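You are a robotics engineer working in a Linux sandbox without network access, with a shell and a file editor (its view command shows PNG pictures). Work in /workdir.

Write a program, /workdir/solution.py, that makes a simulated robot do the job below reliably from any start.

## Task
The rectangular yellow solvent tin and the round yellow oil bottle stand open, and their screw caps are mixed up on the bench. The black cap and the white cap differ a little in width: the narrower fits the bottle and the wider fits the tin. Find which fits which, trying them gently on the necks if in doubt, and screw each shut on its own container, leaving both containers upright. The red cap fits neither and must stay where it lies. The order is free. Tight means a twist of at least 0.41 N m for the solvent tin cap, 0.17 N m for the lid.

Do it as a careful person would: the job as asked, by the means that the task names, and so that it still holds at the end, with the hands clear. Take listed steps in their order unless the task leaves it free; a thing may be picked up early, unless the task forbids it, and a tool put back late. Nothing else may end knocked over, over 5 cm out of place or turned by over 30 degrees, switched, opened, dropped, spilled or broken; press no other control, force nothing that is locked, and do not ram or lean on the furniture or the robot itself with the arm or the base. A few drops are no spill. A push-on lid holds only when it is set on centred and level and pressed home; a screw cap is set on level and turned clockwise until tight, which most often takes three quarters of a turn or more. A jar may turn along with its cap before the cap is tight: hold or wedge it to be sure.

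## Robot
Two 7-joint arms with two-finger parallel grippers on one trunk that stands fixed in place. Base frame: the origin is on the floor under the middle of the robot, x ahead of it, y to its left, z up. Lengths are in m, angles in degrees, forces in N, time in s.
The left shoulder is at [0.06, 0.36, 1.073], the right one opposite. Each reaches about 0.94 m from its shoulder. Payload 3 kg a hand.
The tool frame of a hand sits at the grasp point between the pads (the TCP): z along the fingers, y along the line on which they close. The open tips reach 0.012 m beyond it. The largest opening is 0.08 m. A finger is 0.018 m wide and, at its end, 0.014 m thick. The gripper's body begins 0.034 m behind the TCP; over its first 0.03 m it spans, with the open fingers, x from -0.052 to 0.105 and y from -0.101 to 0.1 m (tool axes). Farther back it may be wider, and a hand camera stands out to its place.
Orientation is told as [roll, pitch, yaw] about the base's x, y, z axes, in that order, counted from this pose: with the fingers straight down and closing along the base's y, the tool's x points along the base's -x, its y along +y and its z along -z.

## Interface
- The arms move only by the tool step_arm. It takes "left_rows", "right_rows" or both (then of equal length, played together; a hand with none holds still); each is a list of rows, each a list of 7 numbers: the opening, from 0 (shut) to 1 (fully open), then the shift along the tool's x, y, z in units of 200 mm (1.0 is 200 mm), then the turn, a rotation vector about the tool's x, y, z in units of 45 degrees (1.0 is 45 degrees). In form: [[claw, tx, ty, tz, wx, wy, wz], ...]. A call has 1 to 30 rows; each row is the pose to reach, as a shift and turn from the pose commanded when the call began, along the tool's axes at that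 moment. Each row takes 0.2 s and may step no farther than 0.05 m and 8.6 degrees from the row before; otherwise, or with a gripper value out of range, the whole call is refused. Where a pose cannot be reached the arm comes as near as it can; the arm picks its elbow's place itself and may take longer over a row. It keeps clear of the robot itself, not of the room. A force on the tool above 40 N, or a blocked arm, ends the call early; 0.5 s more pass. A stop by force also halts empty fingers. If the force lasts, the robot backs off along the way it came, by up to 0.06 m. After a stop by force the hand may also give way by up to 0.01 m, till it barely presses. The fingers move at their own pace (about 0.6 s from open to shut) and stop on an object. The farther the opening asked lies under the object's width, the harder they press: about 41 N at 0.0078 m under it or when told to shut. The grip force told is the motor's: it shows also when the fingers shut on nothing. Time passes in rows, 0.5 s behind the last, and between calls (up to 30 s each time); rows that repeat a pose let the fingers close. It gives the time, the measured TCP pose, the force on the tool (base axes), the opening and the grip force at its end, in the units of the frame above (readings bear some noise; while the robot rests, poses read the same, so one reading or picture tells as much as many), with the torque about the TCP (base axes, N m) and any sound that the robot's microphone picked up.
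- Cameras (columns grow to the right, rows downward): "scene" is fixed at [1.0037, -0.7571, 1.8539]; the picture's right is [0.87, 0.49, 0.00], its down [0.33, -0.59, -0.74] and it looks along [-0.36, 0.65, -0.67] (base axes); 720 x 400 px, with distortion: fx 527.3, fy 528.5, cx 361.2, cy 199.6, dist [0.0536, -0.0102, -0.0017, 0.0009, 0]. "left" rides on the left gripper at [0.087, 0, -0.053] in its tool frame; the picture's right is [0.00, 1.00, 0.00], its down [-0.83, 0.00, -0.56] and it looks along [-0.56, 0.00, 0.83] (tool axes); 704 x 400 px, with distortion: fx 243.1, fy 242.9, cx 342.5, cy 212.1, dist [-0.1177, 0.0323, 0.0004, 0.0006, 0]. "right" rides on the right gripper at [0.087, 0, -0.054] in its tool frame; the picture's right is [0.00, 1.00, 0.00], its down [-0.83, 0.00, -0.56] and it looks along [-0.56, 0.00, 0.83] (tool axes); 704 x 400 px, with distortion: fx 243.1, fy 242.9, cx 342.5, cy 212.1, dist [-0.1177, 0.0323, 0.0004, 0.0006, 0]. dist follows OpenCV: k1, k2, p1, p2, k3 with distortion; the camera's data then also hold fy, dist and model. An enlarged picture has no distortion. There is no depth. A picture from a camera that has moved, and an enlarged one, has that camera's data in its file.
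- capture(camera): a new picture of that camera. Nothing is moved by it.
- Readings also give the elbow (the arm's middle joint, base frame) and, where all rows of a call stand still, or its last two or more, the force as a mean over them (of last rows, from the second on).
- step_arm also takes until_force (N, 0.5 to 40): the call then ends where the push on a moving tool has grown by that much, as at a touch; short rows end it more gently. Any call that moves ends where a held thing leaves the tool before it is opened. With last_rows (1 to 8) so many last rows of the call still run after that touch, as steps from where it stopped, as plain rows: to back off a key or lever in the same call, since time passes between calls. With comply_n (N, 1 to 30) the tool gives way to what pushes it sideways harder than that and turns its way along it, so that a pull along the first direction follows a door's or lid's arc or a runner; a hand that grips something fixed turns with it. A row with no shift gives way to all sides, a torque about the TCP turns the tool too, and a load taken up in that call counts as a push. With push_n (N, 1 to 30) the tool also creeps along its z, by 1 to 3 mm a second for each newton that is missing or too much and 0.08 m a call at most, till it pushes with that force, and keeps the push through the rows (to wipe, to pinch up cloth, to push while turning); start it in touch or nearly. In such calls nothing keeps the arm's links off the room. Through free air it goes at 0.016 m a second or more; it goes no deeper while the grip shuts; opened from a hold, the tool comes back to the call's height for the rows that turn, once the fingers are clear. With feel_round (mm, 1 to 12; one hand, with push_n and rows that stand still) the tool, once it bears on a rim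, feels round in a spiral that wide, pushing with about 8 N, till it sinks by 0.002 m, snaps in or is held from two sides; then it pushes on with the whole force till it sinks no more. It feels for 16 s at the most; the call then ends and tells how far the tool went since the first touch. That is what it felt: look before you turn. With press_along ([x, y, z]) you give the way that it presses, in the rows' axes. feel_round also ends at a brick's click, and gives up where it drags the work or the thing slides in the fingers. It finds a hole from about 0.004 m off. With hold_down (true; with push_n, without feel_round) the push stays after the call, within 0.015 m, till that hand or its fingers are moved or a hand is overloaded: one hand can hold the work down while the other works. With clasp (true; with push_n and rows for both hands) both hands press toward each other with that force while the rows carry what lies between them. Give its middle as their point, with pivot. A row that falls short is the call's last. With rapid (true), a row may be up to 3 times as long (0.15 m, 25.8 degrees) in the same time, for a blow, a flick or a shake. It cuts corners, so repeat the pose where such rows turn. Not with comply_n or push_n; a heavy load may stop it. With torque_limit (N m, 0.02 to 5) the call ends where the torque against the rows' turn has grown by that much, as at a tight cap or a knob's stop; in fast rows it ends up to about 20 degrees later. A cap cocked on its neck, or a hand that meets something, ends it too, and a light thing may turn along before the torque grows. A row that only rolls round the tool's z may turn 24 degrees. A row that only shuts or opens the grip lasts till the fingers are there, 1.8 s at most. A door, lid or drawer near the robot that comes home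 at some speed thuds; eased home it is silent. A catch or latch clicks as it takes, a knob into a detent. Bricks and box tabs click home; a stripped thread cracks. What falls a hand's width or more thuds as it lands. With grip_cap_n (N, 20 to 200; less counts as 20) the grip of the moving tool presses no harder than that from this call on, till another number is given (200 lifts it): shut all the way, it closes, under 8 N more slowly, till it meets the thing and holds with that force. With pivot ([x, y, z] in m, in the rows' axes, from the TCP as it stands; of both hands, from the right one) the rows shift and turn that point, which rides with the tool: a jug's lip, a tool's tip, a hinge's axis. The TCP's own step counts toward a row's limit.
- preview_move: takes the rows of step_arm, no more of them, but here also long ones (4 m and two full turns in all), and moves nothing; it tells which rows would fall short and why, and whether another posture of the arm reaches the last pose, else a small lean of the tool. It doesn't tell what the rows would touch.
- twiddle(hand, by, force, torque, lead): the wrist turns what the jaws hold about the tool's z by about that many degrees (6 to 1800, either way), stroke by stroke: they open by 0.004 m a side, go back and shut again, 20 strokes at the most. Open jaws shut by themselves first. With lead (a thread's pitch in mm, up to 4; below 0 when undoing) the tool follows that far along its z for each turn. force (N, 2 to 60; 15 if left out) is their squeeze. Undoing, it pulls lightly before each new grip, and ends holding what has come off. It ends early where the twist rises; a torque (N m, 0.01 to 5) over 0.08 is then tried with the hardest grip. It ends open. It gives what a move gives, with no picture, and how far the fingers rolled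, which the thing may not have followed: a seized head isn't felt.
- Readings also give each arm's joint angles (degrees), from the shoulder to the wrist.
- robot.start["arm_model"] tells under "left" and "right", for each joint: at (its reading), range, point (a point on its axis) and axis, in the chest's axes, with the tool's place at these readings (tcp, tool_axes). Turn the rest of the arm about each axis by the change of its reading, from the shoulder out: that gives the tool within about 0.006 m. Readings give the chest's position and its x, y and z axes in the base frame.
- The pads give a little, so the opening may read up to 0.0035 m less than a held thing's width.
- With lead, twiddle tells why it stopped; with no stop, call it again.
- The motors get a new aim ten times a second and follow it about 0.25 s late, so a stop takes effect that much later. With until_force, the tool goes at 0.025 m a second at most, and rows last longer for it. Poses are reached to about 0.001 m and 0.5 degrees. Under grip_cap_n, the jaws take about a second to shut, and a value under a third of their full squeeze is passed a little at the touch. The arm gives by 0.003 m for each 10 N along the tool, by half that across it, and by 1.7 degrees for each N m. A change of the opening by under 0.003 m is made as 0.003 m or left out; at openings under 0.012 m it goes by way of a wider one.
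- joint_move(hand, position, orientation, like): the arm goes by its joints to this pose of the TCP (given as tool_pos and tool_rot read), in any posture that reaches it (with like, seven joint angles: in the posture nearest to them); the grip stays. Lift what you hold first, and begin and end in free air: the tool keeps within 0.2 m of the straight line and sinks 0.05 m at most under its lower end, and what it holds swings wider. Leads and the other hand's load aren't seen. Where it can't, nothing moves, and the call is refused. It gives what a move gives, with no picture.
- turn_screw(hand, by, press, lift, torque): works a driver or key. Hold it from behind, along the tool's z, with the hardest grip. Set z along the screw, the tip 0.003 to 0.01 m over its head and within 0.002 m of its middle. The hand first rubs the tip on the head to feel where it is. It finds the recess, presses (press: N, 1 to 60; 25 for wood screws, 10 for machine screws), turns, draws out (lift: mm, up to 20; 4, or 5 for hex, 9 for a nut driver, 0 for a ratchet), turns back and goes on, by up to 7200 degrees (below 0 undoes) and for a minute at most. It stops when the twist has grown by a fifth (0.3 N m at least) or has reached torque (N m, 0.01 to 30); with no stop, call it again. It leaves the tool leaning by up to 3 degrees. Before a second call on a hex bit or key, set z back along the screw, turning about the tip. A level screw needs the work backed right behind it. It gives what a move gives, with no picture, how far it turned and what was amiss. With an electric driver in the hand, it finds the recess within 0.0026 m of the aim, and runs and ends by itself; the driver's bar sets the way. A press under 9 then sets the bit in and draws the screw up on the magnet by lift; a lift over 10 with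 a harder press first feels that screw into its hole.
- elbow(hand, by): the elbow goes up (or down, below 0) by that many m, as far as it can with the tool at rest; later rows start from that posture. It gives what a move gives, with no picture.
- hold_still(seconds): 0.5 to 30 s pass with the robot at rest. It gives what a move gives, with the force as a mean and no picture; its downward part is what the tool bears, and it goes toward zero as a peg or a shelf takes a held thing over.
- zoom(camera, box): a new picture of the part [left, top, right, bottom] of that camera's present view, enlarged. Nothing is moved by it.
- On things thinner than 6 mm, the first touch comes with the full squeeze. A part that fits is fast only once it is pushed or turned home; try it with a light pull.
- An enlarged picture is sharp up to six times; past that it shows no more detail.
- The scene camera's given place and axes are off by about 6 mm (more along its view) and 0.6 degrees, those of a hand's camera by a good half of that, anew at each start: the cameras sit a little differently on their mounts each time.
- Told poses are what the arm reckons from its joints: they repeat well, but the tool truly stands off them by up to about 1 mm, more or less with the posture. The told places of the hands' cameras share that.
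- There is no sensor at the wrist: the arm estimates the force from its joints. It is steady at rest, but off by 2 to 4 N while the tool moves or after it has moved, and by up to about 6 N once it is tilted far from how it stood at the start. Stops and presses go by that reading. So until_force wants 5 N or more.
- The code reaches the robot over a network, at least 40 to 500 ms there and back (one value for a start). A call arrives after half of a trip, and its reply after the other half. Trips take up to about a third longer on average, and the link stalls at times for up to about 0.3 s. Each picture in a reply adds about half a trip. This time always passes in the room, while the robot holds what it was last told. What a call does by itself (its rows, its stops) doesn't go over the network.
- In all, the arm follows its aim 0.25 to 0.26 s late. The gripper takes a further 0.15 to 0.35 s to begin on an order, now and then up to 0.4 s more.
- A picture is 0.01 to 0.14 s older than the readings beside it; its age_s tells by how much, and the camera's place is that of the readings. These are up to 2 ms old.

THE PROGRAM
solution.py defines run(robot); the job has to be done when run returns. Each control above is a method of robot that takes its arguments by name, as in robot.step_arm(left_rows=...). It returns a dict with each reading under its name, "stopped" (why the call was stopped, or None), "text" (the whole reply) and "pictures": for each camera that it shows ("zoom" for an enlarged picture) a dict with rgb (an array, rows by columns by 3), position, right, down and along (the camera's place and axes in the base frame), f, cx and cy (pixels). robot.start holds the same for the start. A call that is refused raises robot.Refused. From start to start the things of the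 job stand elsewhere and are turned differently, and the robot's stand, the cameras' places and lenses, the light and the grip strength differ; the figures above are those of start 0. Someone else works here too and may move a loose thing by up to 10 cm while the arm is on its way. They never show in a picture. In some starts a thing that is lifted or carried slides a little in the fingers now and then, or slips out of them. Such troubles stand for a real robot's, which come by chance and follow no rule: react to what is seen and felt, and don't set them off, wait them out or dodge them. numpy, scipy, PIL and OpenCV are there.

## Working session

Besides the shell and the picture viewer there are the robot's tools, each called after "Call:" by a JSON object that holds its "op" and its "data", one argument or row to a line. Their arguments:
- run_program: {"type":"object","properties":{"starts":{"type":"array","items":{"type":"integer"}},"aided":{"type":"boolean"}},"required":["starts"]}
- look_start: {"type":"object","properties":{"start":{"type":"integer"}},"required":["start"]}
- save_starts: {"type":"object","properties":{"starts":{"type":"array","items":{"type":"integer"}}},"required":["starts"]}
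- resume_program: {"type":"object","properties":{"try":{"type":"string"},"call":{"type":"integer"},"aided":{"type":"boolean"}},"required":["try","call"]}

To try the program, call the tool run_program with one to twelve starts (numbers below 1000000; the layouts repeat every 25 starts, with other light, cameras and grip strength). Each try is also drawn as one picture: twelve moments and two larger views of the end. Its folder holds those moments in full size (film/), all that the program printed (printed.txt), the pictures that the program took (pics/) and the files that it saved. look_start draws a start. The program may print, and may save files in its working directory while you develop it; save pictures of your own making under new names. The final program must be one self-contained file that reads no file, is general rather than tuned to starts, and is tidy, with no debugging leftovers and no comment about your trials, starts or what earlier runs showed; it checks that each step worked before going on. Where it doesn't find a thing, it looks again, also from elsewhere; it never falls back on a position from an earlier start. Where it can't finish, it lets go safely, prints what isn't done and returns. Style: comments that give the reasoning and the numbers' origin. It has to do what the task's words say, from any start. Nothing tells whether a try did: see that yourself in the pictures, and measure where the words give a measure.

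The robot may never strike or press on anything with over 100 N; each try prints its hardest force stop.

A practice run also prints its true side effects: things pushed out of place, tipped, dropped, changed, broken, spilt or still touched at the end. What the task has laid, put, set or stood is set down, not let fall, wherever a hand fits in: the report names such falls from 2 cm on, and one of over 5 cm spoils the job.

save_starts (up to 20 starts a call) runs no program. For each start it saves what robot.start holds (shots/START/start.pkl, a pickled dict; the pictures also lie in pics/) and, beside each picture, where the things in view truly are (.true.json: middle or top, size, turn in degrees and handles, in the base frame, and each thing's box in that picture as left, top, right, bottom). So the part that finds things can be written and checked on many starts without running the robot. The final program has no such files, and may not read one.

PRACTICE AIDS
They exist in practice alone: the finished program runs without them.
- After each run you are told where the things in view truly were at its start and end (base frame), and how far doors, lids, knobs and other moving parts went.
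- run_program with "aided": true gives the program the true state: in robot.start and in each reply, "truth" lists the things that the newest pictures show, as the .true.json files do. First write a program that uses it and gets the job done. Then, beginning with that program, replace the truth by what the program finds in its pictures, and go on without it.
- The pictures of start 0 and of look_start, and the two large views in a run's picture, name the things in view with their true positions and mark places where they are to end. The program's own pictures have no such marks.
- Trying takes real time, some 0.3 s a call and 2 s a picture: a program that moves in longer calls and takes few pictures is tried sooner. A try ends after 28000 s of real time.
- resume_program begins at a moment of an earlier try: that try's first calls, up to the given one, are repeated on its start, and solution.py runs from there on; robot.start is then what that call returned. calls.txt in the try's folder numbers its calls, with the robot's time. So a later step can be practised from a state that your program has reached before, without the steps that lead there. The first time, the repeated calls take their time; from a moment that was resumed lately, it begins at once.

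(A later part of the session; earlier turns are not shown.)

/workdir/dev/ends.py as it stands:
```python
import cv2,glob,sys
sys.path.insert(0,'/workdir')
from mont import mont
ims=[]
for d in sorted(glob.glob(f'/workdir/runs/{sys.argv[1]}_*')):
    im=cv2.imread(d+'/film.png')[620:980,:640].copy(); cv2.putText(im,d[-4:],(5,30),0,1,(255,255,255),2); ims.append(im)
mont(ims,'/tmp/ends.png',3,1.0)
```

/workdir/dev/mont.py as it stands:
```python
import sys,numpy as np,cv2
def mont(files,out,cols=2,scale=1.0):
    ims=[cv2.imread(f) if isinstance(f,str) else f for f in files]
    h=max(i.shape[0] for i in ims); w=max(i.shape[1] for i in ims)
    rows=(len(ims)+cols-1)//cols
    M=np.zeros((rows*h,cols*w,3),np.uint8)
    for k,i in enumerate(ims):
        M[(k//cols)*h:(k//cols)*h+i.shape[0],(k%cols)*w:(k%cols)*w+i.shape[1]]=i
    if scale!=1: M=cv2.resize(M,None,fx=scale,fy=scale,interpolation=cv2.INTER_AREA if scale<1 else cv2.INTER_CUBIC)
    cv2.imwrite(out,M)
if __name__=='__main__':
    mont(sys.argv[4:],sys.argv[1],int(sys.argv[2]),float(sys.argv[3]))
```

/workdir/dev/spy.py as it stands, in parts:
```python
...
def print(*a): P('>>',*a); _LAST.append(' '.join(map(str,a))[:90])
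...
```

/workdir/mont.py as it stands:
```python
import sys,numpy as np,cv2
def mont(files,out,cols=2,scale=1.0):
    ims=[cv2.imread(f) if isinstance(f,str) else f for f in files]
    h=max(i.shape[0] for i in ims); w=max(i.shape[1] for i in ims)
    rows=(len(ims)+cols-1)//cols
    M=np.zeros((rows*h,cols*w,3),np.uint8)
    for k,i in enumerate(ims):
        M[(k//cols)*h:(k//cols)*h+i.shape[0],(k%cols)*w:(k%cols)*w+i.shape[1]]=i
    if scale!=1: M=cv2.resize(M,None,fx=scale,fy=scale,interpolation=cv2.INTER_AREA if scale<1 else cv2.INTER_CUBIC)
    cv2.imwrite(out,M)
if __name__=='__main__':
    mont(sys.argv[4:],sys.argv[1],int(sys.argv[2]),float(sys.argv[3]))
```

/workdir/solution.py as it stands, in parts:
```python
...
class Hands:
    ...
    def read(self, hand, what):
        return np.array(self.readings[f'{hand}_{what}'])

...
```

Call:
{"op": "run_program", "data": {
  "starts": [4013,4014,4015,4016,4017,4018,4019,4020,4021,4022,4023,4024],
  "aided": false
}}

```text
start 4013: the program ran to its end; ended at 674 s after 371 calls; force stops 0; side effects: none; picture: runs/053_start4013/film.png
truly, at the start (base frame, m): yellow solvent tin middle [0.738, 0.22, 0.951], turned 21.0 degrees; lemon oil bottle middle [0.682, -0.1, 0.934], turned 28.0 degrees; solvent tin cap middle [0.65, -0.184, 0.867], turned -90.0 degrees; lid middle [0.65, 0.236, 0.868], turned -90.0 degrees; small glass jar middle [0.66, -0.35, 0.895], turned -90.0 degrees; lid middle [0.62, 0.016, 0.871], turned -90.0 degrees; spare pickup middle [0.686, -0.449, 0.868], turned -98.0 degrees
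truly, at the end (base frame, m): yellow solvent tin middle [0.718, 0.219, 0.951], turned 21.0 degrees; lemon oil bottle middle [0.661, -0.101, 0.934], turned 28.0 degrees; solvent tin cap middle [0.693, 0.21, 1.041], turned -54.0 degrees; small glass jar middle [0.66, -0.35, 0.895], turned -90.0 degrees; spare pickup middle [0.686, -0.449, 0.868], turned -98.0 degrees; spare pickup middle [0.746, -0.541, 0.868], turned -78.0 degrees; lid middle [0.661, -0.101, 1.003], turned -12.0 degrees
The black cap is 29.5 mm wide and goes on the bottle.
The white cap is 32.4 mm wide and goes on the tin.
The tin is shut; the twist reached 1.01 N m.
Starting over: something has slipped out of the fingers
The bottle is shut; the twist reached 0.51 N m.
Both containers are shut tight and in their places.

start 4014: the program ran to its end; ended at 733 s after 384 calls; force stops 0; side effects: none; picture: runs/053_start4014/film.png
truly, at the start (base frame, m): yellow solvent tin middle [0.78, 0.219, 0.951], turned -49.0 degrees; lemon oil bottle middle [0.818, 0.036, 0.934], turned 96.0 degrees; solvent tin cap middle [0.7, -0.025, 0.867], turned -90.0 degrees; lid middle [0.7, 0.395, 0.868], turned -90.0 degrees
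truly, at the end (base frame, m): yellow solvent tin middle [0.77, 0.217, 0.951], turned -50.0 degrees; lemon oil bottle middle [0.819, 0.034, 0.935], turned 94.0 degrees; solvent tin cap middle [0.753, 0.238, 1.041], turned 11.0 degrees; small glass jar middle [0.71, -0.4, 0.895], turned -90.0 degrees; spare pickup middle [0.736, -0.499, 0.868], turned -98.0 degrees
truly, parts that move: kitchen scale tare button slides from 0 (shut) to 2 (open) mm: -0 at the start, -0 to -0 on the way, -0 at the end
The black cap is 29.5 mm wide and goes on the bottle.
The white cap is 32.5 mm wide and goes on the tin.
The bottle is shut; the twist reached 0.42 N m.
The tin is shut; the twist reached 0.77 N m.
Both containers are shut tight and in their places.

start 4015: the program ran to its end; ended at 941 s after 428 calls; force stops 0; side effects: none; picture: runs/053_start4015/film.png
truly, at the start (base frame, m): yellow solvent tin middle [0.79, 0.102, 0.951], turned -11.0 degrees; lemon oil bottle middle [0.637, -0.351, 0.934], turned 177.0 degrees; lid middle [0.7, 0.117, 0.868], turned -90.0 degrees; small glass jar middle [0.71, -0.45, 0.895], turned -90.0 degrees; lid middle [0.67, -0.103, 0.871], turned -90.0 degrees; solvent tin cap middle [0.7, -0.303, 0.867], turned -90.0 degrees
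truly, at the end (base frame, m): yellow solvent tin middle [0.781, 0.102, 0.951], turned -10.0 degrees; lemon oil bottle middle [0.637, -0.351, 0.934], turned 180.0 degrees; lid middle [0.637, -0.351, 1.003], turned -102.0 degrees; small glass jar middle [0.71, -0.45, 0.895], turned -90.0 degrees; spare pickup middle [0.735, -0.55, 0.868], turned -98.0 degrees
truly, parts that move: tilt disc screw turns from 0 (shut) to 360 (open) degrees: 0 at the start, 0 to 0 on the way, 0 at the end; tilt disc screw turns from 0 (shut) to 360 (open) degrees: 0 at the start, 0 to 0 on the way, 0 at the end
The black cap is 29.6 mm wide and goes on the bottle.
The white cap is 32.4 mm wide and goes on the tin.
Starting over: something has slipped out of the fingers
Starting over: something has slipped out of the fingers
The tin is shut; the twist reached 0.82 N m.
The bottle is shut; the twist reached 0.50 N m.
Both containers are shut tight and in their places.

start 4016: the program ran to its end; ended at 701 s after 399 calls; force stops 0; side effects: none; picture: runs/053_start4016/film.png
truly, at the start (base frame, m): yellow solvent tin middle [0.787, 0.183, 0.951], turned 60.0 degrees; lemon oil bottle middle [0.812, -0.195, 0.934], turned -117.0 degrees; lid middle [0.72, -0.127, 0.871], turned -90.0 degrees; solvent tin cap middle [0.75, -0.327, 0.867], turned -90.0 degrees; small glass jar middle [0.76, -0.4, 0.895], turned -90.0 degrees; lid middle [0.75, 0.093, 0.868], turned -90.0 degrees
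truly, at the end (base frame, m): yellow solvent tin middle [0.778, 0.182, 0.951], turned 59.0 degrees; lemon oil bottle middle [0.813, -0.196, 0.934], turned -115.0 degrees; small glass jar middle [0.76, -0.4, 0.895], turned -90.0 degrees; solvent tin cap middle [0.764, 0.159, 1.041], turned 28.0 degrees
truly, parts that move: third tool chest drawer slides from 0 (shut) to 375 (open) mm: 0 at the start, 0 to 0 on the way, 0 at the end; fourth tool chest drawer slides from 0 (shut) to 375 (open) mm: 0 at the start, 0 to 0 on the way, 0 at the end; tilt disc screw turns from 0 (shut) to 360 (open) degrees: 0 at the start, 0 to 0 on the way, 0 at the end
The black cap is 29.5 mm wide and goes on the bottle.
The white cap is 32.4 mm wide and goes on the tin.
The tin is shut; the twist reached 0.76 N m.
The bottle is shut; the twist reached 0.52 N m.
Both containers are shut tight and in their places.

start 4017: the program ran to its end; ended at 702 s after 400 calls; force stops 0; side effects: none; picture: runs/053_start4017/film.png
truly, at the start (base frame, m): yellow solvent tin middle [0.767, 0.117, 0.951], turned 84.0 degrees; lemon oil bottle middle [0.807, -0.053, 0.934], turned -16.0 degrees; solvent tin cap middle [0.7, -0.1, 0.867], turned -90.0 degrees; lid middle [0.7, 0.32, 0.868], turned -90.0 degrees; small glass jar middle [0.71, -0.35, 0.895], turned -90.0 degrees; lid middle [0.67, 0.1, 0.871], turned -90.0 degrees
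truly, at the end (base frame, m): yellow solvent tin middle [0.768, 0.137, 0.951], turned 84.0 degrees; lemon oil bottle middle [0.808, -0.074, 0.934], turned -16.0 degrees; small glass jar middle [0.71, -0.35, 0.895], turned -90.0 degrees; spare pickup middle [0.735, -0.45, 0.868], turned -98.0 degrees
The black cap is 29.6 mm wide and goes on the bottle.
The white cap is 32.5 mm wide and goes on the tin.
The bottle is shut; the twist reached 0.40 N m.
Starting over: the tin seems to have been moved
The tin is shut; the twist reached 0.96 N m.
Both containers are shut tight and in their places.

start 4018: the program ran to its end; ended at 762 s after 405 calls; force stops 0; side effects: none; picture: runs/053_start4018/film.png
truly, at the start (base frame, m): yellow solvent tin middle [0.732, 0.431, 0.951], turned -18.0 degrees; lemon oil bottle middle [0.716, -0.234, 0.934], turned -83.0 degrees
truly, at the end (base frame, m): yellow solvent tin middle [0.722, 0.43, 0.951], turned -18.0 degrees; lemon oil bottle middle [0.717, -0.234, 0.934], turned -76.0 degrees; solvent tin cap middle [0.696, 0.439, 1.041], turned 23.0 degrees; lid middle [0.717, -0.234, 1.003], turned -137.0 degrees; small glass jar middle [0.71, -0.35, 0.895], turned -90.0 degrees; spare pickup middle [0.735, -0.45, 0.868], turned -98.0 degrees
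The black cap is 29.6 mm wide and goes on the bottle.
The white cap is 32.3 mm wide and goes on the tin.
Starting over: the tin seems to have been moved
The bottle is shut; the twist reached 0.52 N m.
The tin is shut; the twist reached 0.70 N m.
Both containers are shut tight and in their places.

start 4019: the program ran to its end; ended at 783 s after 422 calls; force stops 0; side effects: none; picture: runs/053_start4019/film.png
truly, at the start (base frame, m): yellow solvent tin middle [0.59, 0.038, 0.951], turned 59.0 degrees; lemon oil bottle middle [0.743, -0.243, 0.934], turned 143.0 degrees; lid middle [0.65, 0.135, 0.868], turned -90.0 degrees; small glass jar middle [0.66, -0.35, 0.895], turned -90.0 degrees; brown canvas cloth middle [0.898, 0.273, 0.866], its own corners [[0.865, 0.355, 0.866], [0.85, 0.205, 0.866], [0.928, 0.193, 0.866], [0.942, 0.342, 0.866]], 100% lying open; solvent tin cap middle [0.65, -0.285, 0.867], turned -90.0 degrees; lid middle [0.62, -0.085, 0.871], turned -90.0 degrees; spare pickup middle [0.686, -0.449, 0.868], turned -98.0 degrees
truly, at the end (base frame, m): yellow solvent tin middle [0.589, 0.038, 0.951], turned 58.0 degrees; lemon oil bottle middle [0.748, -0.243, 0.934], turned 143.0 degrees; small glass jar middle [0.66, -0.35, 0.895], turned -90.0 degrees; lid middle [0.748, -0.243, 1.003], turned -120.0 degrees; spare pickup middle [0.686, -0.449, 0.868], turned -98.0 degrees; spare pickup middle [0.746, -0.541, 0.868], turned -78.0 degrees
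truly, parts that move: soldering station switch turns from -14 (shut) to 14 (open) degrees: -14 at the start, -14 to -14 on the way, -14 at the end; fourth tool chest drawer slides from 0 (shut) to 375 (open) mm: 0 at the start, 0 to 0 on the way, 0 at the end
The black cap is 29.6 mm wide and goes on the bottle.
The white cap is 32.5 mm wide and goes on the tin.
The bottle is shut; the twist reached 0.34 N m.
Starting over: the bottle seems to have been moved
The tin is shut; the twist reached 0.75 N m.
Both containers are shut tight and in their places.

start 4020: the program ran to its end; ended at 1083 s after 550 calls; force stops 0; side effects: none; picture: runs/053_start4020/film.png
truly, at the start (base frame, m): yellow solvent tin middle [0.637, 0.327, 0.951], turned 106.0 degrees; lemon oil bottle middle [0.786, 0.058, 0.934], turned 9.0 degrees
truly, at the end (base frame, m): yellow solvent tin middle [0.638, 0.326, 0.951], turned 107.0 degrees; lemon oil bottle middle [0.785, 0.058, 0.934], turned 9.0 degrees; solvent tin cap middle [0.646, 0.299, 1.041], turned -85.0 degrees; small glass jar middle [0.71, -0.35, 0.895], turned -90.0 degrees; spare pickup middle [0.735, -0.45, 0.868], turned -98.0 degrees; lid middle [0.67, 0.21, 0.871], turned -90.0 degrees
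truly, parts that move: kitchen scale tare button slides from 0 (shut) to 2 (open) mm: -0 at the start, -0 to -0 on the way, -0 at the end
The black cap is 29.6 mm wide and goes on the bottle.
The white cap is 32.4 mm wide and goes on the tin.
The tin is shut; the twist reached 0.99 N m.
Starting over: something has slipped out of the fingers
Starting over: something has slipped out of the fingers
The bottle is shut; the twist reached 0.52 N m.
Both containers are shut tight and in their places.

start 4021: the program ran to its end; ended at 718 s after 368 calls; force stops 0; side effects: none; picture: runs/053_start4021/film.png
truly, at the start (base frame, m): yellow solvent tin middle [0.672, 0.38, 0.951], turned -43.0 degrees; lemon oil bottle middle [0.713, -0.047, 0.934], turned 76.0 degrees; solvent tin cap middle [0.65, -0.127, 0.867], turned -90.0 degrees
truly, at the end (base frame, m): yellow solvent tin middle [0.662, 0.38, 0.951], turned -42.0 degrees; lemon oil bottle middle [0.72, -0.026, 0.934], turned 75.0 degrees; solvent tin cap middle [0.642, 0.399, 1.041], turned 33.0 degrees; small glass jar middle [0.66, -0.4, 0.895], turned -90.0 degrees; spare pickup middle [0.686, -0.499, 0.868], turned -98.0 degrees; spare pickup middle [0.746, -0.591, 0.868], turned -78.0 degrees
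truly, parts that move: tilt disc screw turns from 0 (shut) to 360 (open) degrees: 0 at the start, 0 to 0 on the way, 0 at the end; tilt disc screw turns from 0 (shut) to 360 (open) degrees: 0 at the start, 0 to 0 on the way, 0 at the end; tilt disc screw turns from 0 (shut) to 360 (open) degrees: 0 at the start, 0 to 0 on the way, 0 at the end
The black cap is 29.5 mm wide and goes on the bottle.
The white cap is 32.5 mm wide and goes on the tin.
The bottle is shut; the twist reached 0.45 N m.
The tin is shut; the twist reached 0.64 N m.
Both containers are shut tight and in their places.

start 4022: the program ran to its end; ended at 832 s after 455 calls; force stops 0; side effects: none; picture: runs/053_start4022/film.png
truly, at the start (base frame, m): yellow solvent tin middle [0.749, 0.462, 0.951], turned 74.0 degrees; lemon oil bottle middle [0.765, -0.148, 0.934], turned -39.0 degrees; lid middle [0.65, 0.368, 0.868], turned -90.0 degrees; lid middle [0.62, 0.148, 0.871], turned -90.0 degrees; solvent tin cap middle [0.65, -0.052, 0.867], turned -90.0 degrees
truly, at the end (base frame, m): yellow solvent tin middle [0.739, 0.461, 0.951], turned 74.0 degrees; lemon oil bottle middle [0.745, -0.148, 0.934], turned -38.0 degrees; solvent tin cap middle [0.732, 0.434, 1.041], turned 75.0 degrees; small glass jar middle [0.66, -0.4, 0.895], turned -90.0 degrees; spare pickup middle [0.685, -0.5, 0.868], turned -98.0 degrees; lid middle [0.745, -0.148, 1.003], turned -133.0 degrees
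The black cap is 29.6 mm wide and goes on the bottle.
The white cap is 32.6 mm wide and goes on the tin.
Starting over: something has slipped out of the fingers
The bottle is shut; the twist reached 0.46 N m.
Starting over: the bottle seems to have been moved
The tin is shut; the twist reached 0.87 N m.
Both containers are shut tight and in their places.

start 4023: the program ran to its end; ended at 638 s after 353 calls; force stops 0; side effects: none; picture: runs/053_start4023/film.png
truly, at the start (base frame, m): yellow solvent tin middle [0.724, -0.018, 0.951], turned 52.0 degrees; lemon oil bottle middle [0.774, -0.155, 0.934], turned 168.0 degrees; lid middle [0.7, 0.102, 0.868], turned -90.0 degrees; lid middle [0.67, -0.118, 0.871], turned -90.0 degrees; small glass jar middle [0.71, -0.4, 0.895], turned -90.0 degrees; solvent tin cap middle [0.7, -0.318, 0.867], turned -90.0 degrees
truly, at the end (base frame, m): yellow solvent tin middle [0.723, -0.015, 0.951], turned 51.0 degrees; lemon oil bottle middle [0.775, -0.154, 0.934], turned 168.0 degrees; small glass jar middle [0.71, -0.4, 0.895], turned -90.0 degrees; spare pickup middle [0.736, -0.499, 0.868], turned -98.0 degrees
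truly, parts that move: tilt disc screw turns from 0 (shut) to 360 (open) degrees: 0 at the start, 0 to 0 on the way, 0 at the end
The black cap is 29.5 mm wide and goes on the bottle.
The white cap is 32.5 mm wide and goes on the tin.
The tin is shut; the twist reached 1.07 N m.
The bottle is shut; the twist reached 0.78 N m.
Both containers are shut tight and in their places.

start 4024: the program ran to its end; ended at 871 s after 465 calls; force stops 0; side effects: none; picture: runs/053_start4024/film.png
truly, at the start (base frame, m): yellow solvent tin middle [0.777, 0.326, 0.951], turned 42.0 degrees; lemon oil bottle middle [0.812, 0.111, 0.934], turned 32.0 degrees; solvent tin cap middle [0.75, 0.032, 0.867], turned -90.0 degrees; lid middle [0.72, 0.232, 0.871], turned -90.0 degrees; lid middle [0.75, 0.452, 0.868], turned -90.0 degrees
truly, at the end (base frame, m): yellow solvent tin middle [0.777, 0.326, 0.951], turned 43.0 degrees; lemon oil bottle middle [0.813, 0.103, 0.934], turned 29.0 degrees; solvent tin cap middle [0.757, 0.307, 1.042], turned -64.0 degrees; small glass jar middle [0.76, -0.35, 0.895], turned -90.0 degrees
The black cap is 29.6 mm wide and goes on the bottle.
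The white cap is 32.6 mm wide and goes on the tin.
The bottle is shut; the twist reached 0.39 N m.
Starting over: something has slipped out of the fingers
Starting over: something has slipped out of the fingers
The tin is shut; the twist reached 0.74 N m.
Both containers are shut tight and in their places.
```

```bash
cd /workdir; python3 dev/ends.py 053; python3 mont.py /tmp/e2.png 1 0.75 /tmp/ends.png
```

```text
(no output)
```

View /tmp/e2.png

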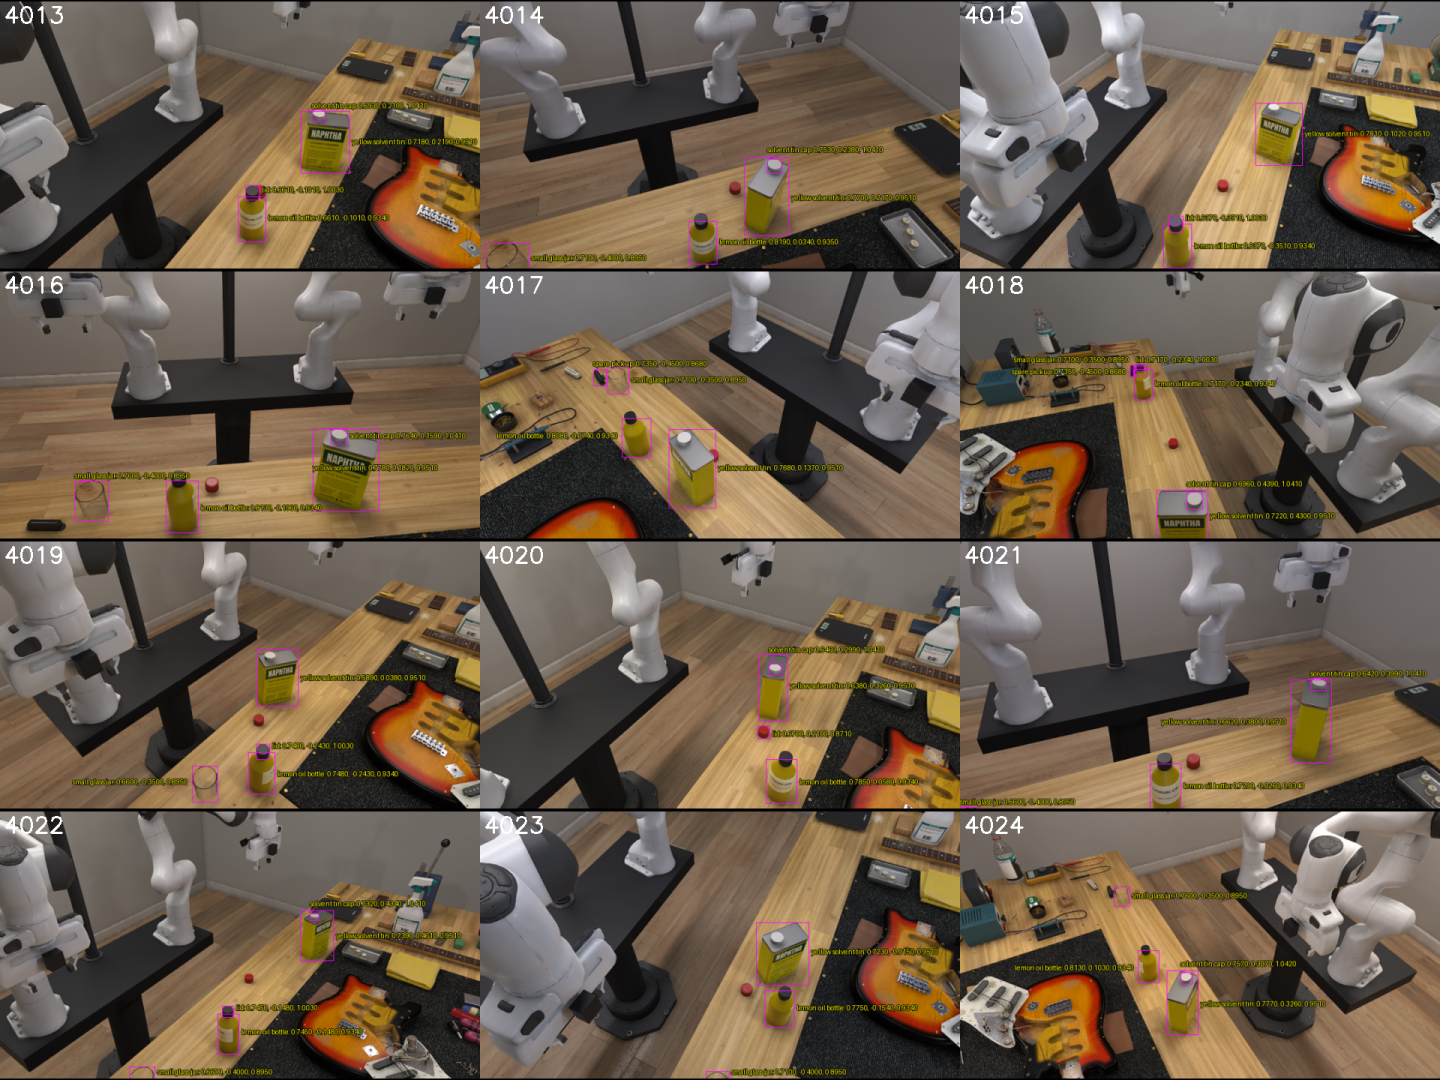

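Call:
{"op": "run_program", "data": {
  "starts": [4025,4026,4027,4028,4029,4030,4031],
  "aided": false
}}

```text
start 4025: the program ran to its end; ended at 677 s after 359 calls; force stops 0; side effects: none; picture: runs/054_start4025/film.png
truly, at the start (base frame, m): yellow solvent tin middle [0.745, 0.043, 0.951], turned 165.0 degrees; lemon oil bottle middle [0.737, -0.18, 0.934], turned -175.0 degrees; small glass jar middle [0.71, -0.35, 0.895], turned -90.0 degrees; lid middle [0.7, 0.357, 0.868], turned -90.0 degrees; lid middle [0.67, 0.137, 0.871], turned -90.0 degrees
truly, at the end (base frame, m): yellow solvent tin middle [0.745, 0.043, 0.951], turned 166.0 degrees; lemon oil bottle middle [0.756, -0.197, 0.934], turned -179.0 degrees; small glass jar middle [0.71, -0.35, 0.895], turned -90.0 degrees; spare pickup middle [0.736, -0.449, 0.868], turned -98.0 degrees; lid middle [0.756, -0.197, 1.003], turned -79.0 degrees
The black cap is 29.6 mm wide and goes on the bottle.
The white cap is 32.5 mm wide and goes on the tin.
The bottle is shut; the twist reached 0.57 N m.
The tin is shut; the twist reached 1.06 N m.
Both containers are shut tight and in their places.

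start 4026: the program ran to its end; ended at 655 s after 375 calls; force stops 0; side effects: none; picture: runs/054_start4026/film.png
truly, at the start (base frame, m): yellow solvent tin middle [0.655, 0.149, 0.951], turned -113.0 degrees; lemon oil bottle middle [0.809, -0.229, 0.934], turned 131.0 degrees; solvent tin cap middle [0.7, -0.16, 0.867], turned -90.0 degrees
truly, at the end (base frame, m): yellow solvent tin middle [0.654, 0.149, 0.951], turned -115.0 degrees; lemon oil bottle middle [0.815, -0.229, 0.934], turned 135.0 degrees; solvent tin cap middle [0.666, 0.174, 1.041], turned -39.0 degrees; small glass jar middle [0.71, -0.4, 0.895], turned -90.0 degrees; spare pickup middle [0.735, -0.5, 0.868], turned -98.0 degrees; lid middle [0.815, -0.229, 1.003], turned -63.0 degrees
The black cap is 29.6 mm wide and goes on the bottle.
The white cap is 32.4 mm wide and goes on the tin.
The tin is shut; the twist reached 0.99 N m.
The bottle is shut; the twist reached 0.43 N m.
Both containers are shut tight and in their places.

start 4027: the program ran to its end; ended at 597 s after 329 calls; force stops 0; side effects: none; picture: runs/054_start4027/film.png
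truly, at the start (base frame, m): yellow solvent tin middle [0.71, 0.245, 0.951], turned -123.0 degrees; lemon oil bottle middle [0.814, -0.085, 0.934], turned -81.0 degrees; solvent tin cap middle [0.7, -0.049, 0.867], turned -90.0 degrees; small glass jar middle [0.71, -0.4, 0.895], turned -90.0 degrees; lid middle [0.67, 0.151, 0.871], turned -90.0 degrees; lid middle [0.7, 0.371, 0.868], turned -90.0 degrees
truly, at the end (base frame, m): yellow solvent tin middle [0.731, 0.223, 0.951], turned -105.0 degrees; lemon oil bottle middle [0.813, -0.087, 0.934], turned -81.0 degrees; solvent tin cap middle [0.739, 0.25, 1.041], turned -30.0 degrees; small glass jar middle [0.71, -0.4, 0.895], turned -90.0 degrees; spare pickup middle [0.736, -0.499, 0.868], turned -98.0 degrees
truly, parts that move: tilt disc screw turns from 0 (shut) to 360 (open) degrees: 0 at the start, 0 to 0 on the way, 0 at the end; tilt disc screw turns from 0 (shut) to 360 (open) degrees: 0 at the start, 0 to 0 on the way, 0 at the end; tilt disc screw turns from 0 (shut) to 360 (open) degrees: 0 at the start, 0 to 0 on the way, 0 at the end
The black cap is 29.6 mm wide and goes on the bottle.
The white cap is 32.4 mm wide and goes on the tin.
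The tin is shut; the twist reached 0.95 N m.
The bottle is shut; the twist reached 0.40 N m.
Both containers are shut tight and in their places.

start 4028: the program ran to its end; ended at 946 s after 504 calls; force stops 0; side effects: none; picture: runs/054_start4028/film.png
truly, at the start (base frame, m): yellow solvent tin middle [0.784, 0.063, 0.951], turned -106.0 degrees; lemon oil bottle middle [0.622, -0.193, 0.934], turned 43.0 degrees; lid middle [0.7, 0.121, 0.868], turned -90.0 degrees; solvent tin cap middle [0.7, -0.299, 0.867], turned -90.0 degrees; small glass jar middle [0.71, -0.45, 0.895], turned -90.0 degrees; lid middle [0.67, -0.099, 0.871], turned -90.0 degrees; spare pickup middle [0.735, -0.55, 0.868], turned -98.0 degrees
truly, at the end (base frame, m): yellow solvent tin middle [0.799, 0.062, 0.951], turned -103.0 degrees; lemon oil bottle middle [0.623, -0.192, 0.934], turned 47.0 degrees; lid middle [0.623, -0.192, 1.003], turned 8.0 degrees; small glass jar middle [0.71, -0.45, 0.895], turned -90.0 degrees; spare pickup middle [0.735, -0.55, 0.868], turned -98.0 degrees
truly, parts that move: tilt disc screw turns from 0 (shut) to 360 (open) degrees: 0 at the start, 0 to 0 on the way, 0 at the end
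The black cap is 29.6 mm wide and goes on the bottle.
The white cap is 32.4 mm wide and goes on the tin.
The tin is shut; the twist reached 0.76 N m.
The bottle is shut; the twist reached 0.38 N m.
Starting over: the tin seems to have been moved
Starting over: something has slipped out of the fingers
Both containers are shut tight and in their places.

start 4029: the program ran to its end; ended at 652 s after 376 calls; force stops 0; side effects: none; picture: runs/054_start4029/film.png
truly, at the start (base frame, m): yellow solvent tin middle [0.81, 0.087, 0.951], turned -88.0 degrees; lemon oil bottle middle [0.753, -0.023, 0.934], turned -100.0 degrees; solvent tin cap middle [0.7, -0.171, 0.867], turned -90.0 degrees; small glass jar middle [0.71, -0.4, 0.895], turned -90.0 degrees; lid middle [0.7, 0.249, 0.868], turned -90.0 degrees
truly, at the end (base frame, m): yellow solvent tin middle [0.8, 0.088, 0.951], turned -88.0 degrees; lemon oil bottle middle [0.752, -0.024, 0.934], turned -96.0 degrees; small glass jar middle [0.71, -0.4, 0.895], turned -90.0 degrees; spare pickup middle [0.736, -0.499, 0.868], turned -98.0 degrees
The black cap is 29.5 mm wide and goes on the bottle.
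The white cap is 32.3 mm wide and goes on the tin.
The bottle is shut; the twist reached 0.37 N m.
The tin is shut; the twist reached 0.94 N m.
Both containers are shut tight and in their places.

start 4030: the program ran to its end; ended at 976 s after 439 calls; force stops 0; side effects: none; picture: runs/054_start4030/film.png
truly, at the start (base frame, m): yellow solvent tin middle [0.811, 0.15, 0.951], turned 64.0 degrees; lemon oil bottle middle [0.867, 0.023, 0.934], turned 53.0 degrees; lid middle [0.75, 0.286, 0.868], turned -90.0 degrees
truly, at the end (base frame, m): yellow solvent tin middle [0.812, 0.151, 0.951], turned 65.0 degrees; lemon oil bottle middle [0.857, 0.02, 0.934], turned 54.0 degrees; small glass jar middle [0.76, -0.45, 0.895], turned -90.0 degrees
truly, parts that move: kitchen scale tare button slides from 0 (shut) to 2 (open) mm: -0 at the start, -0 to -0 on the way, -0 at the end; third tool chest drawer slides from 0 (shut) to 375 (open) mm: 0 at the start, 0 to 0 on the way, 0 at the end
The black cap is 29.5 mm wide and goes on the bottle.
The white cap is 32.6 mm wide and goes on the tin.
The bottle is shut; the twist reached 0.59 N m.
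Starting over: the tin seems to have been moved
The tin is shut; the twist reached 0.84 N m.
Both containers are shut tight and in their places.

start 4031: the program ran to its end; ended at 583 s after 346 calls; force stops 0; side effects: none; picture: runs/054_start4031/film.png
truly, at the start (base frame, m): yellow solvent tin middle [0.719, 0.023, 0.951], turned 15.0 degrees; lemon oil bottle middle [0.76, -0.253, 0.934], turned -178.0 degrees; lid middle [0.65, 0.214, 0.868], turned -90.0 degrees; lid middle [0.62, -0.006, 0.871], turned -90.0 degrees; solvent tin cap middle [0.65, -0.206, 0.867], turned -90.0 degrees; small glass jar middle [0.66, -0.35, 0.895], turned -90.0 degrees
truly, at the end (base frame, m): yellow solvent tin middle [0.718, 0.022, 0.951], turned 14.0 degrees; lemon oil bottle middle [0.751, -0.254, 0.934], turned -180.0 degrees; small glass jar middle [0.66, -0.35, 0.895], turned -90.0 degrees; lid middle [0.751, -0.254, 1.003], turned -77.0 degrees; spare pickup middle [0.685, -0.45, 0.868], turned -98.0 degrees; spare pickup middle [0.745, -0.541, 0.868], turned -78.0 degrees
truly, parts that move: soldering station switch turns from -14 (shut) to 14 (open) degrees: -14 at the start, -14 to -14 on the way, -14 at the end; heat dial turns from 0 (shut) to 240 (open) degrees: 0 at the start, 0 to 0 on the way, 0 at the end
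The black cap is 29.6 mm wide and goes on the bottle.
The white cap is 32.4 mm wide and goes on the tin.
The tin is shut; the twist reached 0.88 N m.
The bottle is shut; the twist reached 0.61 N m.
Both containers are shut tight and in their places.
```

Call:
{"op": "run_program", "data": {
  "starts": [4032,4033,4034,4035,4036,4037],
  "aided": false
}}

```text
start 4032: the program ran to its end; ended at 918 s after 433 calls; force stops 0; side effects: none; picture: runs/055_start4032/film.png
truly, at the start (base frame, m): yellow solvent tin middle [0.768, 0.428, 0.951], turned -16.0 degrees; lemon oil bottle middle [0.718, -0.048, 0.934], turned 115.0 degrees; solvent tin cap middle [0.75, -0.13, 0.867], turned -90.0 degrees; lid middle [0.72, 0.07, 0.871], turned -90.0 degrees
truly, at the end (base frame, m): yellow solvent tin middle [0.748, 0.428, 0.951], turned -16.0 degrees; lemon oil bottle middle [0.724, -0.046, 0.934], turned 112.0 degrees; solvent tin cap middle [0.722, 0.436, 1.041], turned -165.0 degrees; small glass jar middle [0.76, -0.4, 0.895], turned -90.0 degrees
truly, parts that move: kitchen scale tare button slides from 0 (shut) to 2 (open) mm: -0 at the start, -0 to -0 on the way, -0 at the end; third tool chest drawer slides from 0 (shut) to 375 (open) mm: 0 at the start, 0 to 0 on the way, 0 at the end; fourth tool chest drawer slides from 0 (shut) to 375 (open) mm: 0 at the start, 0 to 0 on the way, 0 at the end
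The black cap is 29.6 mm wide and goes on the bottle.
The white cap is 32.4 mm wide and goes on the tin.
The bottle is shut; the twist reached 0.41 N m.
Starting over: the tin seems to have been moved
The tin is shut; the twist reached 0.76 N m.
Both containers are shut tight and in their places.

start 4033: the program ran to its end; ended at 794 s after 349 calls; force stops 0; side effects: none; picture: runs/055_start4033/film.png
truly, at the start (base frame, m): yellow solvent tin middle [0.752, 0.467, 0.951], turned 19.0 degrees; lemon oil bottle middle [0.75, 0.111, 0.934], turned -3.0 degrees; lid middle [0.7, 0.351, 0.868], turned -90.0 degrees; lid middle [0.67, 0.131, 0.871], turned -90.0 degrees; solvent tin cap middle [0.7, -0.069, 0.867], turned -90.0 degrees
truly, at the end (base frame, m): yellow solvent tin middle [0.742, 0.467, 0.951], turned 19.0 degrees; lemon oil bottle middle [0.75, 0.11, 0.934], turned -4.0 degrees; solvent tin cap middle [0.716, 0.458, 1.041], turned -87.0 degrees; small glass jar middle [0.71, -0.4, 0.895], turned -90.0 degrees; spare pickup middle [0.735, -0.5, 0.868], turned -98.0 degrees
truly, parts that move: kitchen scale tare button slides from 0 (shut) to 2 (open) mm: -0 at the start, -0 to -0 on the way, -0 at the end
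The black cap is 29.6 mm wide and goes on the bottle.
The white cap is 32.5 mm wide and goes on the tin.
The bottle is shut; the twist reached 0.33 N m.
The tin is shut; the twist reached 0.95 N m.
Both containers are shut tight and in their places.

start 4034: the program ran to its end; ended at 582 s after 326 calls; force stops 0; side effects: none; picture: runs/055_start4034/film.png
truly, at the start (base frame, m): yellow solvent tin middle [0.777, -0.056, 0.951], turned -78.0 degrees; lemon oil bottle middle [0.633, -0.026, 0.934], turned -62.0 degrees; lid middle [0.7, 0.291, 0.868], turned -90.0 degrees; lid middle [0.67, 0.071, 0.871], turned -90.0 degrees; solvent tin cap middle [0.7, -0.129, 0.867], turned -90.0 degrees; small glass jar middle [0.71, -0.4, 0.895], turned -90.0 degrees
truly, at the end (base frame, m): yellow solvent tin middle [0.769, -0.066, 0.951], turned -78.0 degrees; lemon oil bottle middle [0.634, -0.027, 0.934], turned -61.0 degrees; small glass jar middle [0.71, -0.4, 0.895], turned -90.0 degrees; spare pickup middle [0.735, -0.5, 0.868], turned -98.0 degrees
The black cap is 29.6 mm wide and goes on the bottle.
The white cap is 32.5 mm wide and goes on the tin.
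The bottle is shut; the twist reached 0.37 N m.
The tin is shut; the twist reached 0.71 N m.
Both containers are shut tight and in their places.

start 4035: the program ran to its end; ended at 881 s after 420 calls; force stops 0; side effects: none; picture: runs/055_start4035/film.png
truly, at the start (base frame, m): yellow solvent tin middle [0.692, 0.152, 0.951], turned 151.0 degrees; lemon oil bottle middle [0.787, -0.112, 0.934], turned 23.0 degrees; solvent tin cap middle [0.713, -0.15, 0.867], turned -90.0 degrees; lid middle [0.713, 0.27, 0.868], turned -90.0 degrees; small glass jar middle [0.76, -0.35, 0.895], turned -90.0 degrees; lid middle [0.683, 0.05, 0.871], turned -90.0 degrees
truly, at the end (base frame, m): yellow solvent tin middle [0.692, 0.151, 0.951], turned 151.0 degrees; lemon oil bottle middle [0.789, -0.113, 0.934], turned 24.0 degrees; solvent tin cap middle [0.716, 0.138, 1.041], turned 31.0 degrees; small glass jar middle [0.76, -0.35, 0.895], turned -90.0 degrees
truly, parts that move: third tool chest drawer slides from 0 (shut) to 375 (open) mm: 0 at the start, 0 to 0 on the way, 0 at the end; fourth tool chest drawer slides from 0 (shut) to 375 (open) mm: 0 at the start, 0 to 0 on the way, 0 at the end
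The black cap is 29.6 mm wide and goes on the bottle.
The white cap is 32.5 mm wide and goes on the tin.
The bottle is shut; the twist reached 0.40 N m.
The tin is shut; the twist reached 0.79 N m.
Both containers are shut tight and in their places.

start 4036: the program ran to its end; ended at 909 s after 424 calls; force stops 0; side effects: none; picture: runs/055_start4036/film.png
truly, at the start (base frame, m): yellow solvent tin middle [0.663, -0.024, 0.951], turned 178.0 degrees; lemon oil bottle middle [0.712, -0.23, 0.934], turned -48.0 degrees; lid middle [0.7, 0.113, 0.868], turned -90.0 degrees; solvent tin cap middle [0.7, -0.307, 0.867], turned -90.0 degrees; small glass jar middle [0.71, -0.45, 0.895], turned -90.0 degrees; lid middle [0.67, -0.107, 0.871], turned -90.0 degrees
truly, at the end (base frame, m): yellow solvent tin middle [0.664, -0.023, 0.951], turned 179.0 degrees; lemon oil bottle middle [0.711, -0.233, 0.934], turned -47.0 degrees; lid middle [0.711, -0.233, 1.003], turned 15.0 degrees; small glass jar middle [0.71, -0.45, 0.895], turned -90.0 degrees; spare pickup middle [0.736, -0.549, 0.868], turned -98.0 degrees
truly, parts that move: tilt disc screw turns from 0 (shut) to 360 (open) degrees: 0 at the start, 0 to 0 on the way, 0 at the end
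The black cap is 29.7 mm wide and goes on the bottle.
The white cap is 32.4 mm wide and goes on the tin.
The tin is shut; the twist reached 0.92 N m.
Starting over: the tin seems to have been moved
The bottle is shut; the twist reached 0.34 N m.
Both containers are shut tight and in their places.

start 4037: the program ran to its end; ended at 655 s after 348 calls; force stops 0; side effects: none; picture: runs/055_start4037/film.png
truly, at the start (base frame, m): yellow solvent tin middle [0.684, 0.033, 0.951], turned -4.0 degrees; lemon oil bottle middle [0.756, -0.286, 0.934], turned -72.0 degrees; lid middle [0.65, 0.149, 0.868], turned -90.0 degrees; small glass jar middle [0.66, -0.4, 0.895], turned -90.0 degrees; solvent tin cap middle [0.65, -0.271, 0.867], turned -90.0 degrees; lid middle [0.62, -0.071, 0.871], turned -90.0 degrees; spare pickup middle [0.686, -0.499, 0.868], turned -98.0 degrees
truly, at the end (base frame, m): yellow solvent tin middle [0.682, 0.032, 0.951], turned -4.0 degrees; lemon oil bottle middle [0.757, -0.287, 0.934], turned -73.0 degrees; small glass jar middle [0.66, -0.4, 0.895], turned -90.0 degrees; lid middle [0.757, -0.287, 1.003], turned -15.0 degrees; spare pickup middle [0.686, -0.499, 0.868], turned -98.0 degrees
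truly, parts that move: soldering station switch turns from -14 (shut) to 14 (open) degrees: -14 at the start, -14 to -14 on the way, -14 at the end; heat dial turns from 0 (shut) to 240 (open) degrees: 0 at the start, 0 to 0 on the way, 0 at the end
The black cap is 29.6 mm wide and goes on the bottle.
The white cap is 32.5 mm wide and goes on the tin.
The tin is shut; the twist reached 0.80 N m.
The bottle is shut; the twist reached 0.48 N m.
Both containers are shut tight and in their places.
```

```bash
cd /workdir; for d in runs/05[345]_*; do cmp -s solution.py $d/solution.py || echo "DIFFERS $d"; done; ls -d runs/05[345]_* | wc -l
echo "slip tries: $(grep -l slipped runs/05[345]_*/printed.txt | wc -l), slips: $(cat runs/05[345]_*/printed.txt | grep -c slipped)"
echo "moved tries: $(grep -l 'been moved' runs/05[345]_*/printed.txt | wc -l)"
cat runs/05[345]_*/printed.txt | grep -v -E "cap is|is shut" | sort | uniq -c
for n in tin bottle; do grep -h "The $n is shut" runs/05[345]_*/printed.txt | awk '{print $8}' | sort -n | sed -n '1p;$p' | tr '\n' ' '; echo $n; done
grep -n -i -E "DEV|spy|truth|debug|pickle|[^_a-z]open\(|trial" solution.py
python3 - <<'EOF'
import cv2,glob
from mont import mont
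ims=[]
for d in sorted(glob.glob('runs/05[45]_*')):
    im=cv2.imread(d+'/film.png')[620:980,:640].copy(); cv2.putText(im,d[-4:],(5,30),0,1,(255,255,255),2); ims.append(im)
mont(ims,'/tmp/e2.png',4,0.7)
EOF
```

```text
25
slip tries: 6, slips: 9
moved tries: 8
     25 Both containers are shut tight and in their places.
      9 Starting over: something has slipped out of the fingers
      2 Starting over: the bottle seems to have been moved
      6 Starting over: the tin seems to have been moved
0.64 1.07 tin
0.33 0.78 bottle
```

View /tmp/e2.png

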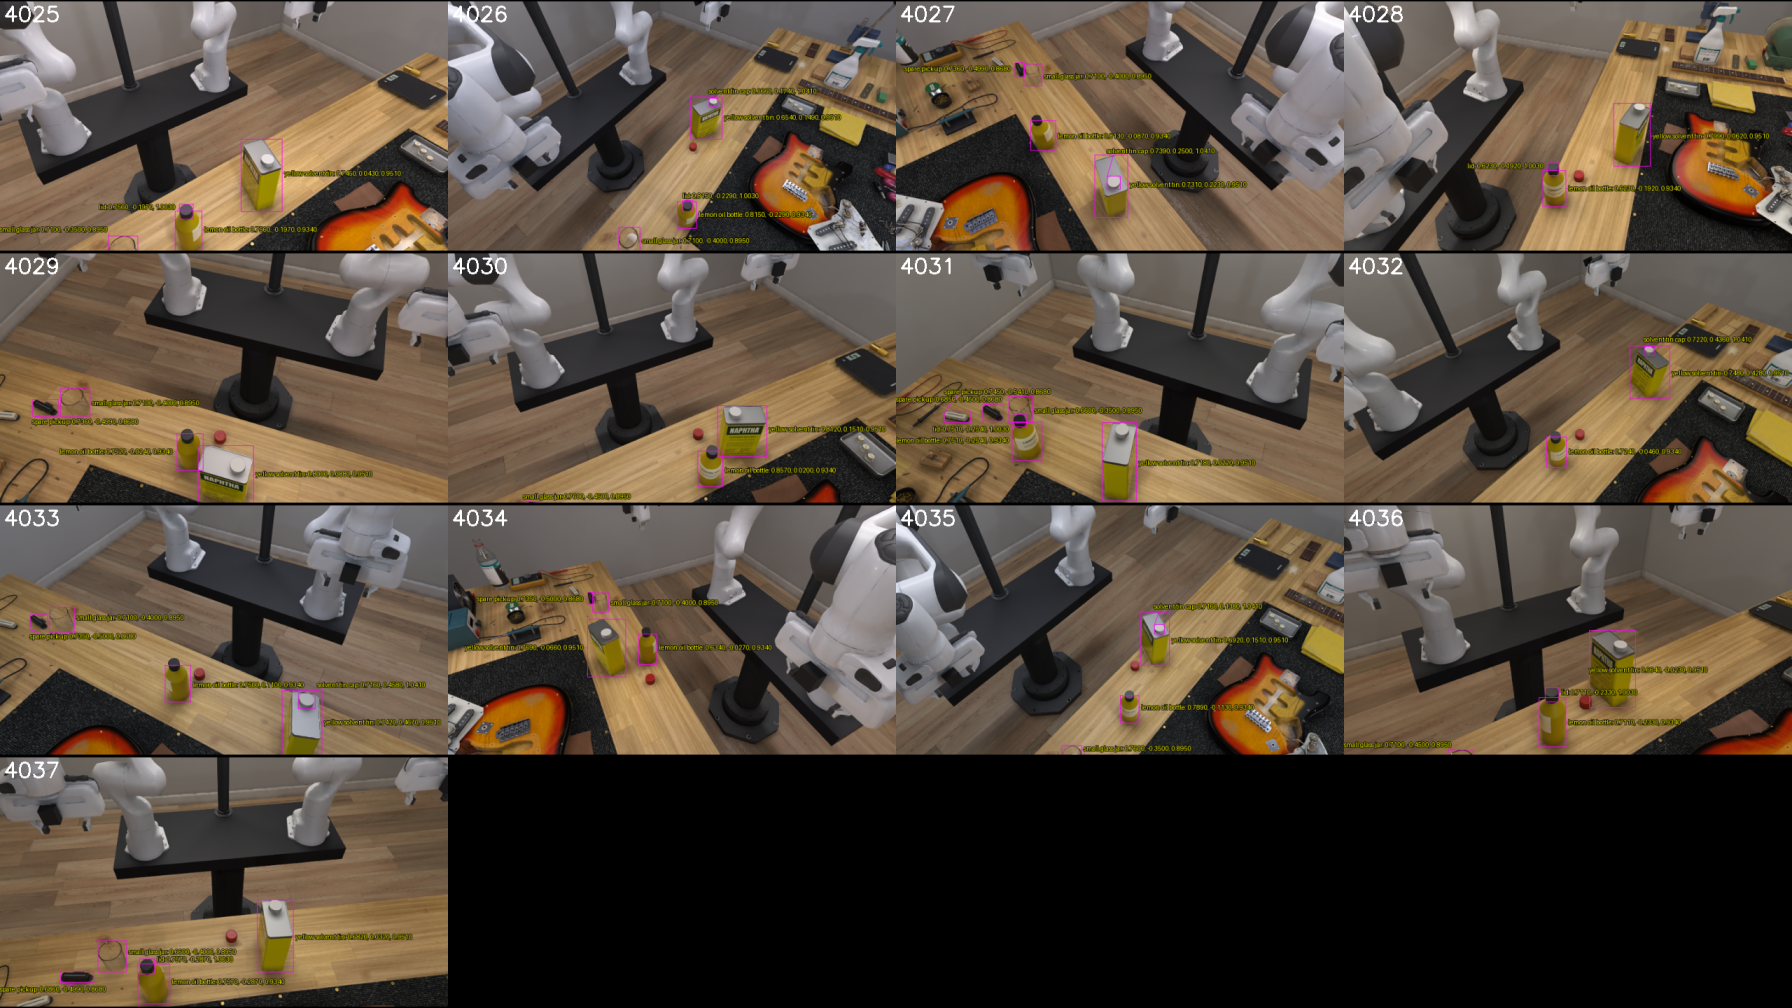

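```bash
cd /workdir && cmp solution.py dev/final_053.py && echo "identical to the tried build" && python3 -c "import ast;ast.parse(open('solution.py').read());print('parses')" && wc -l solution.py && grep -nE "open\(|pickle|truth|imwrite|np\.load|np\.save" solution.py | head
```

```text
identical to the tried build
parses
1644 solution.py
```

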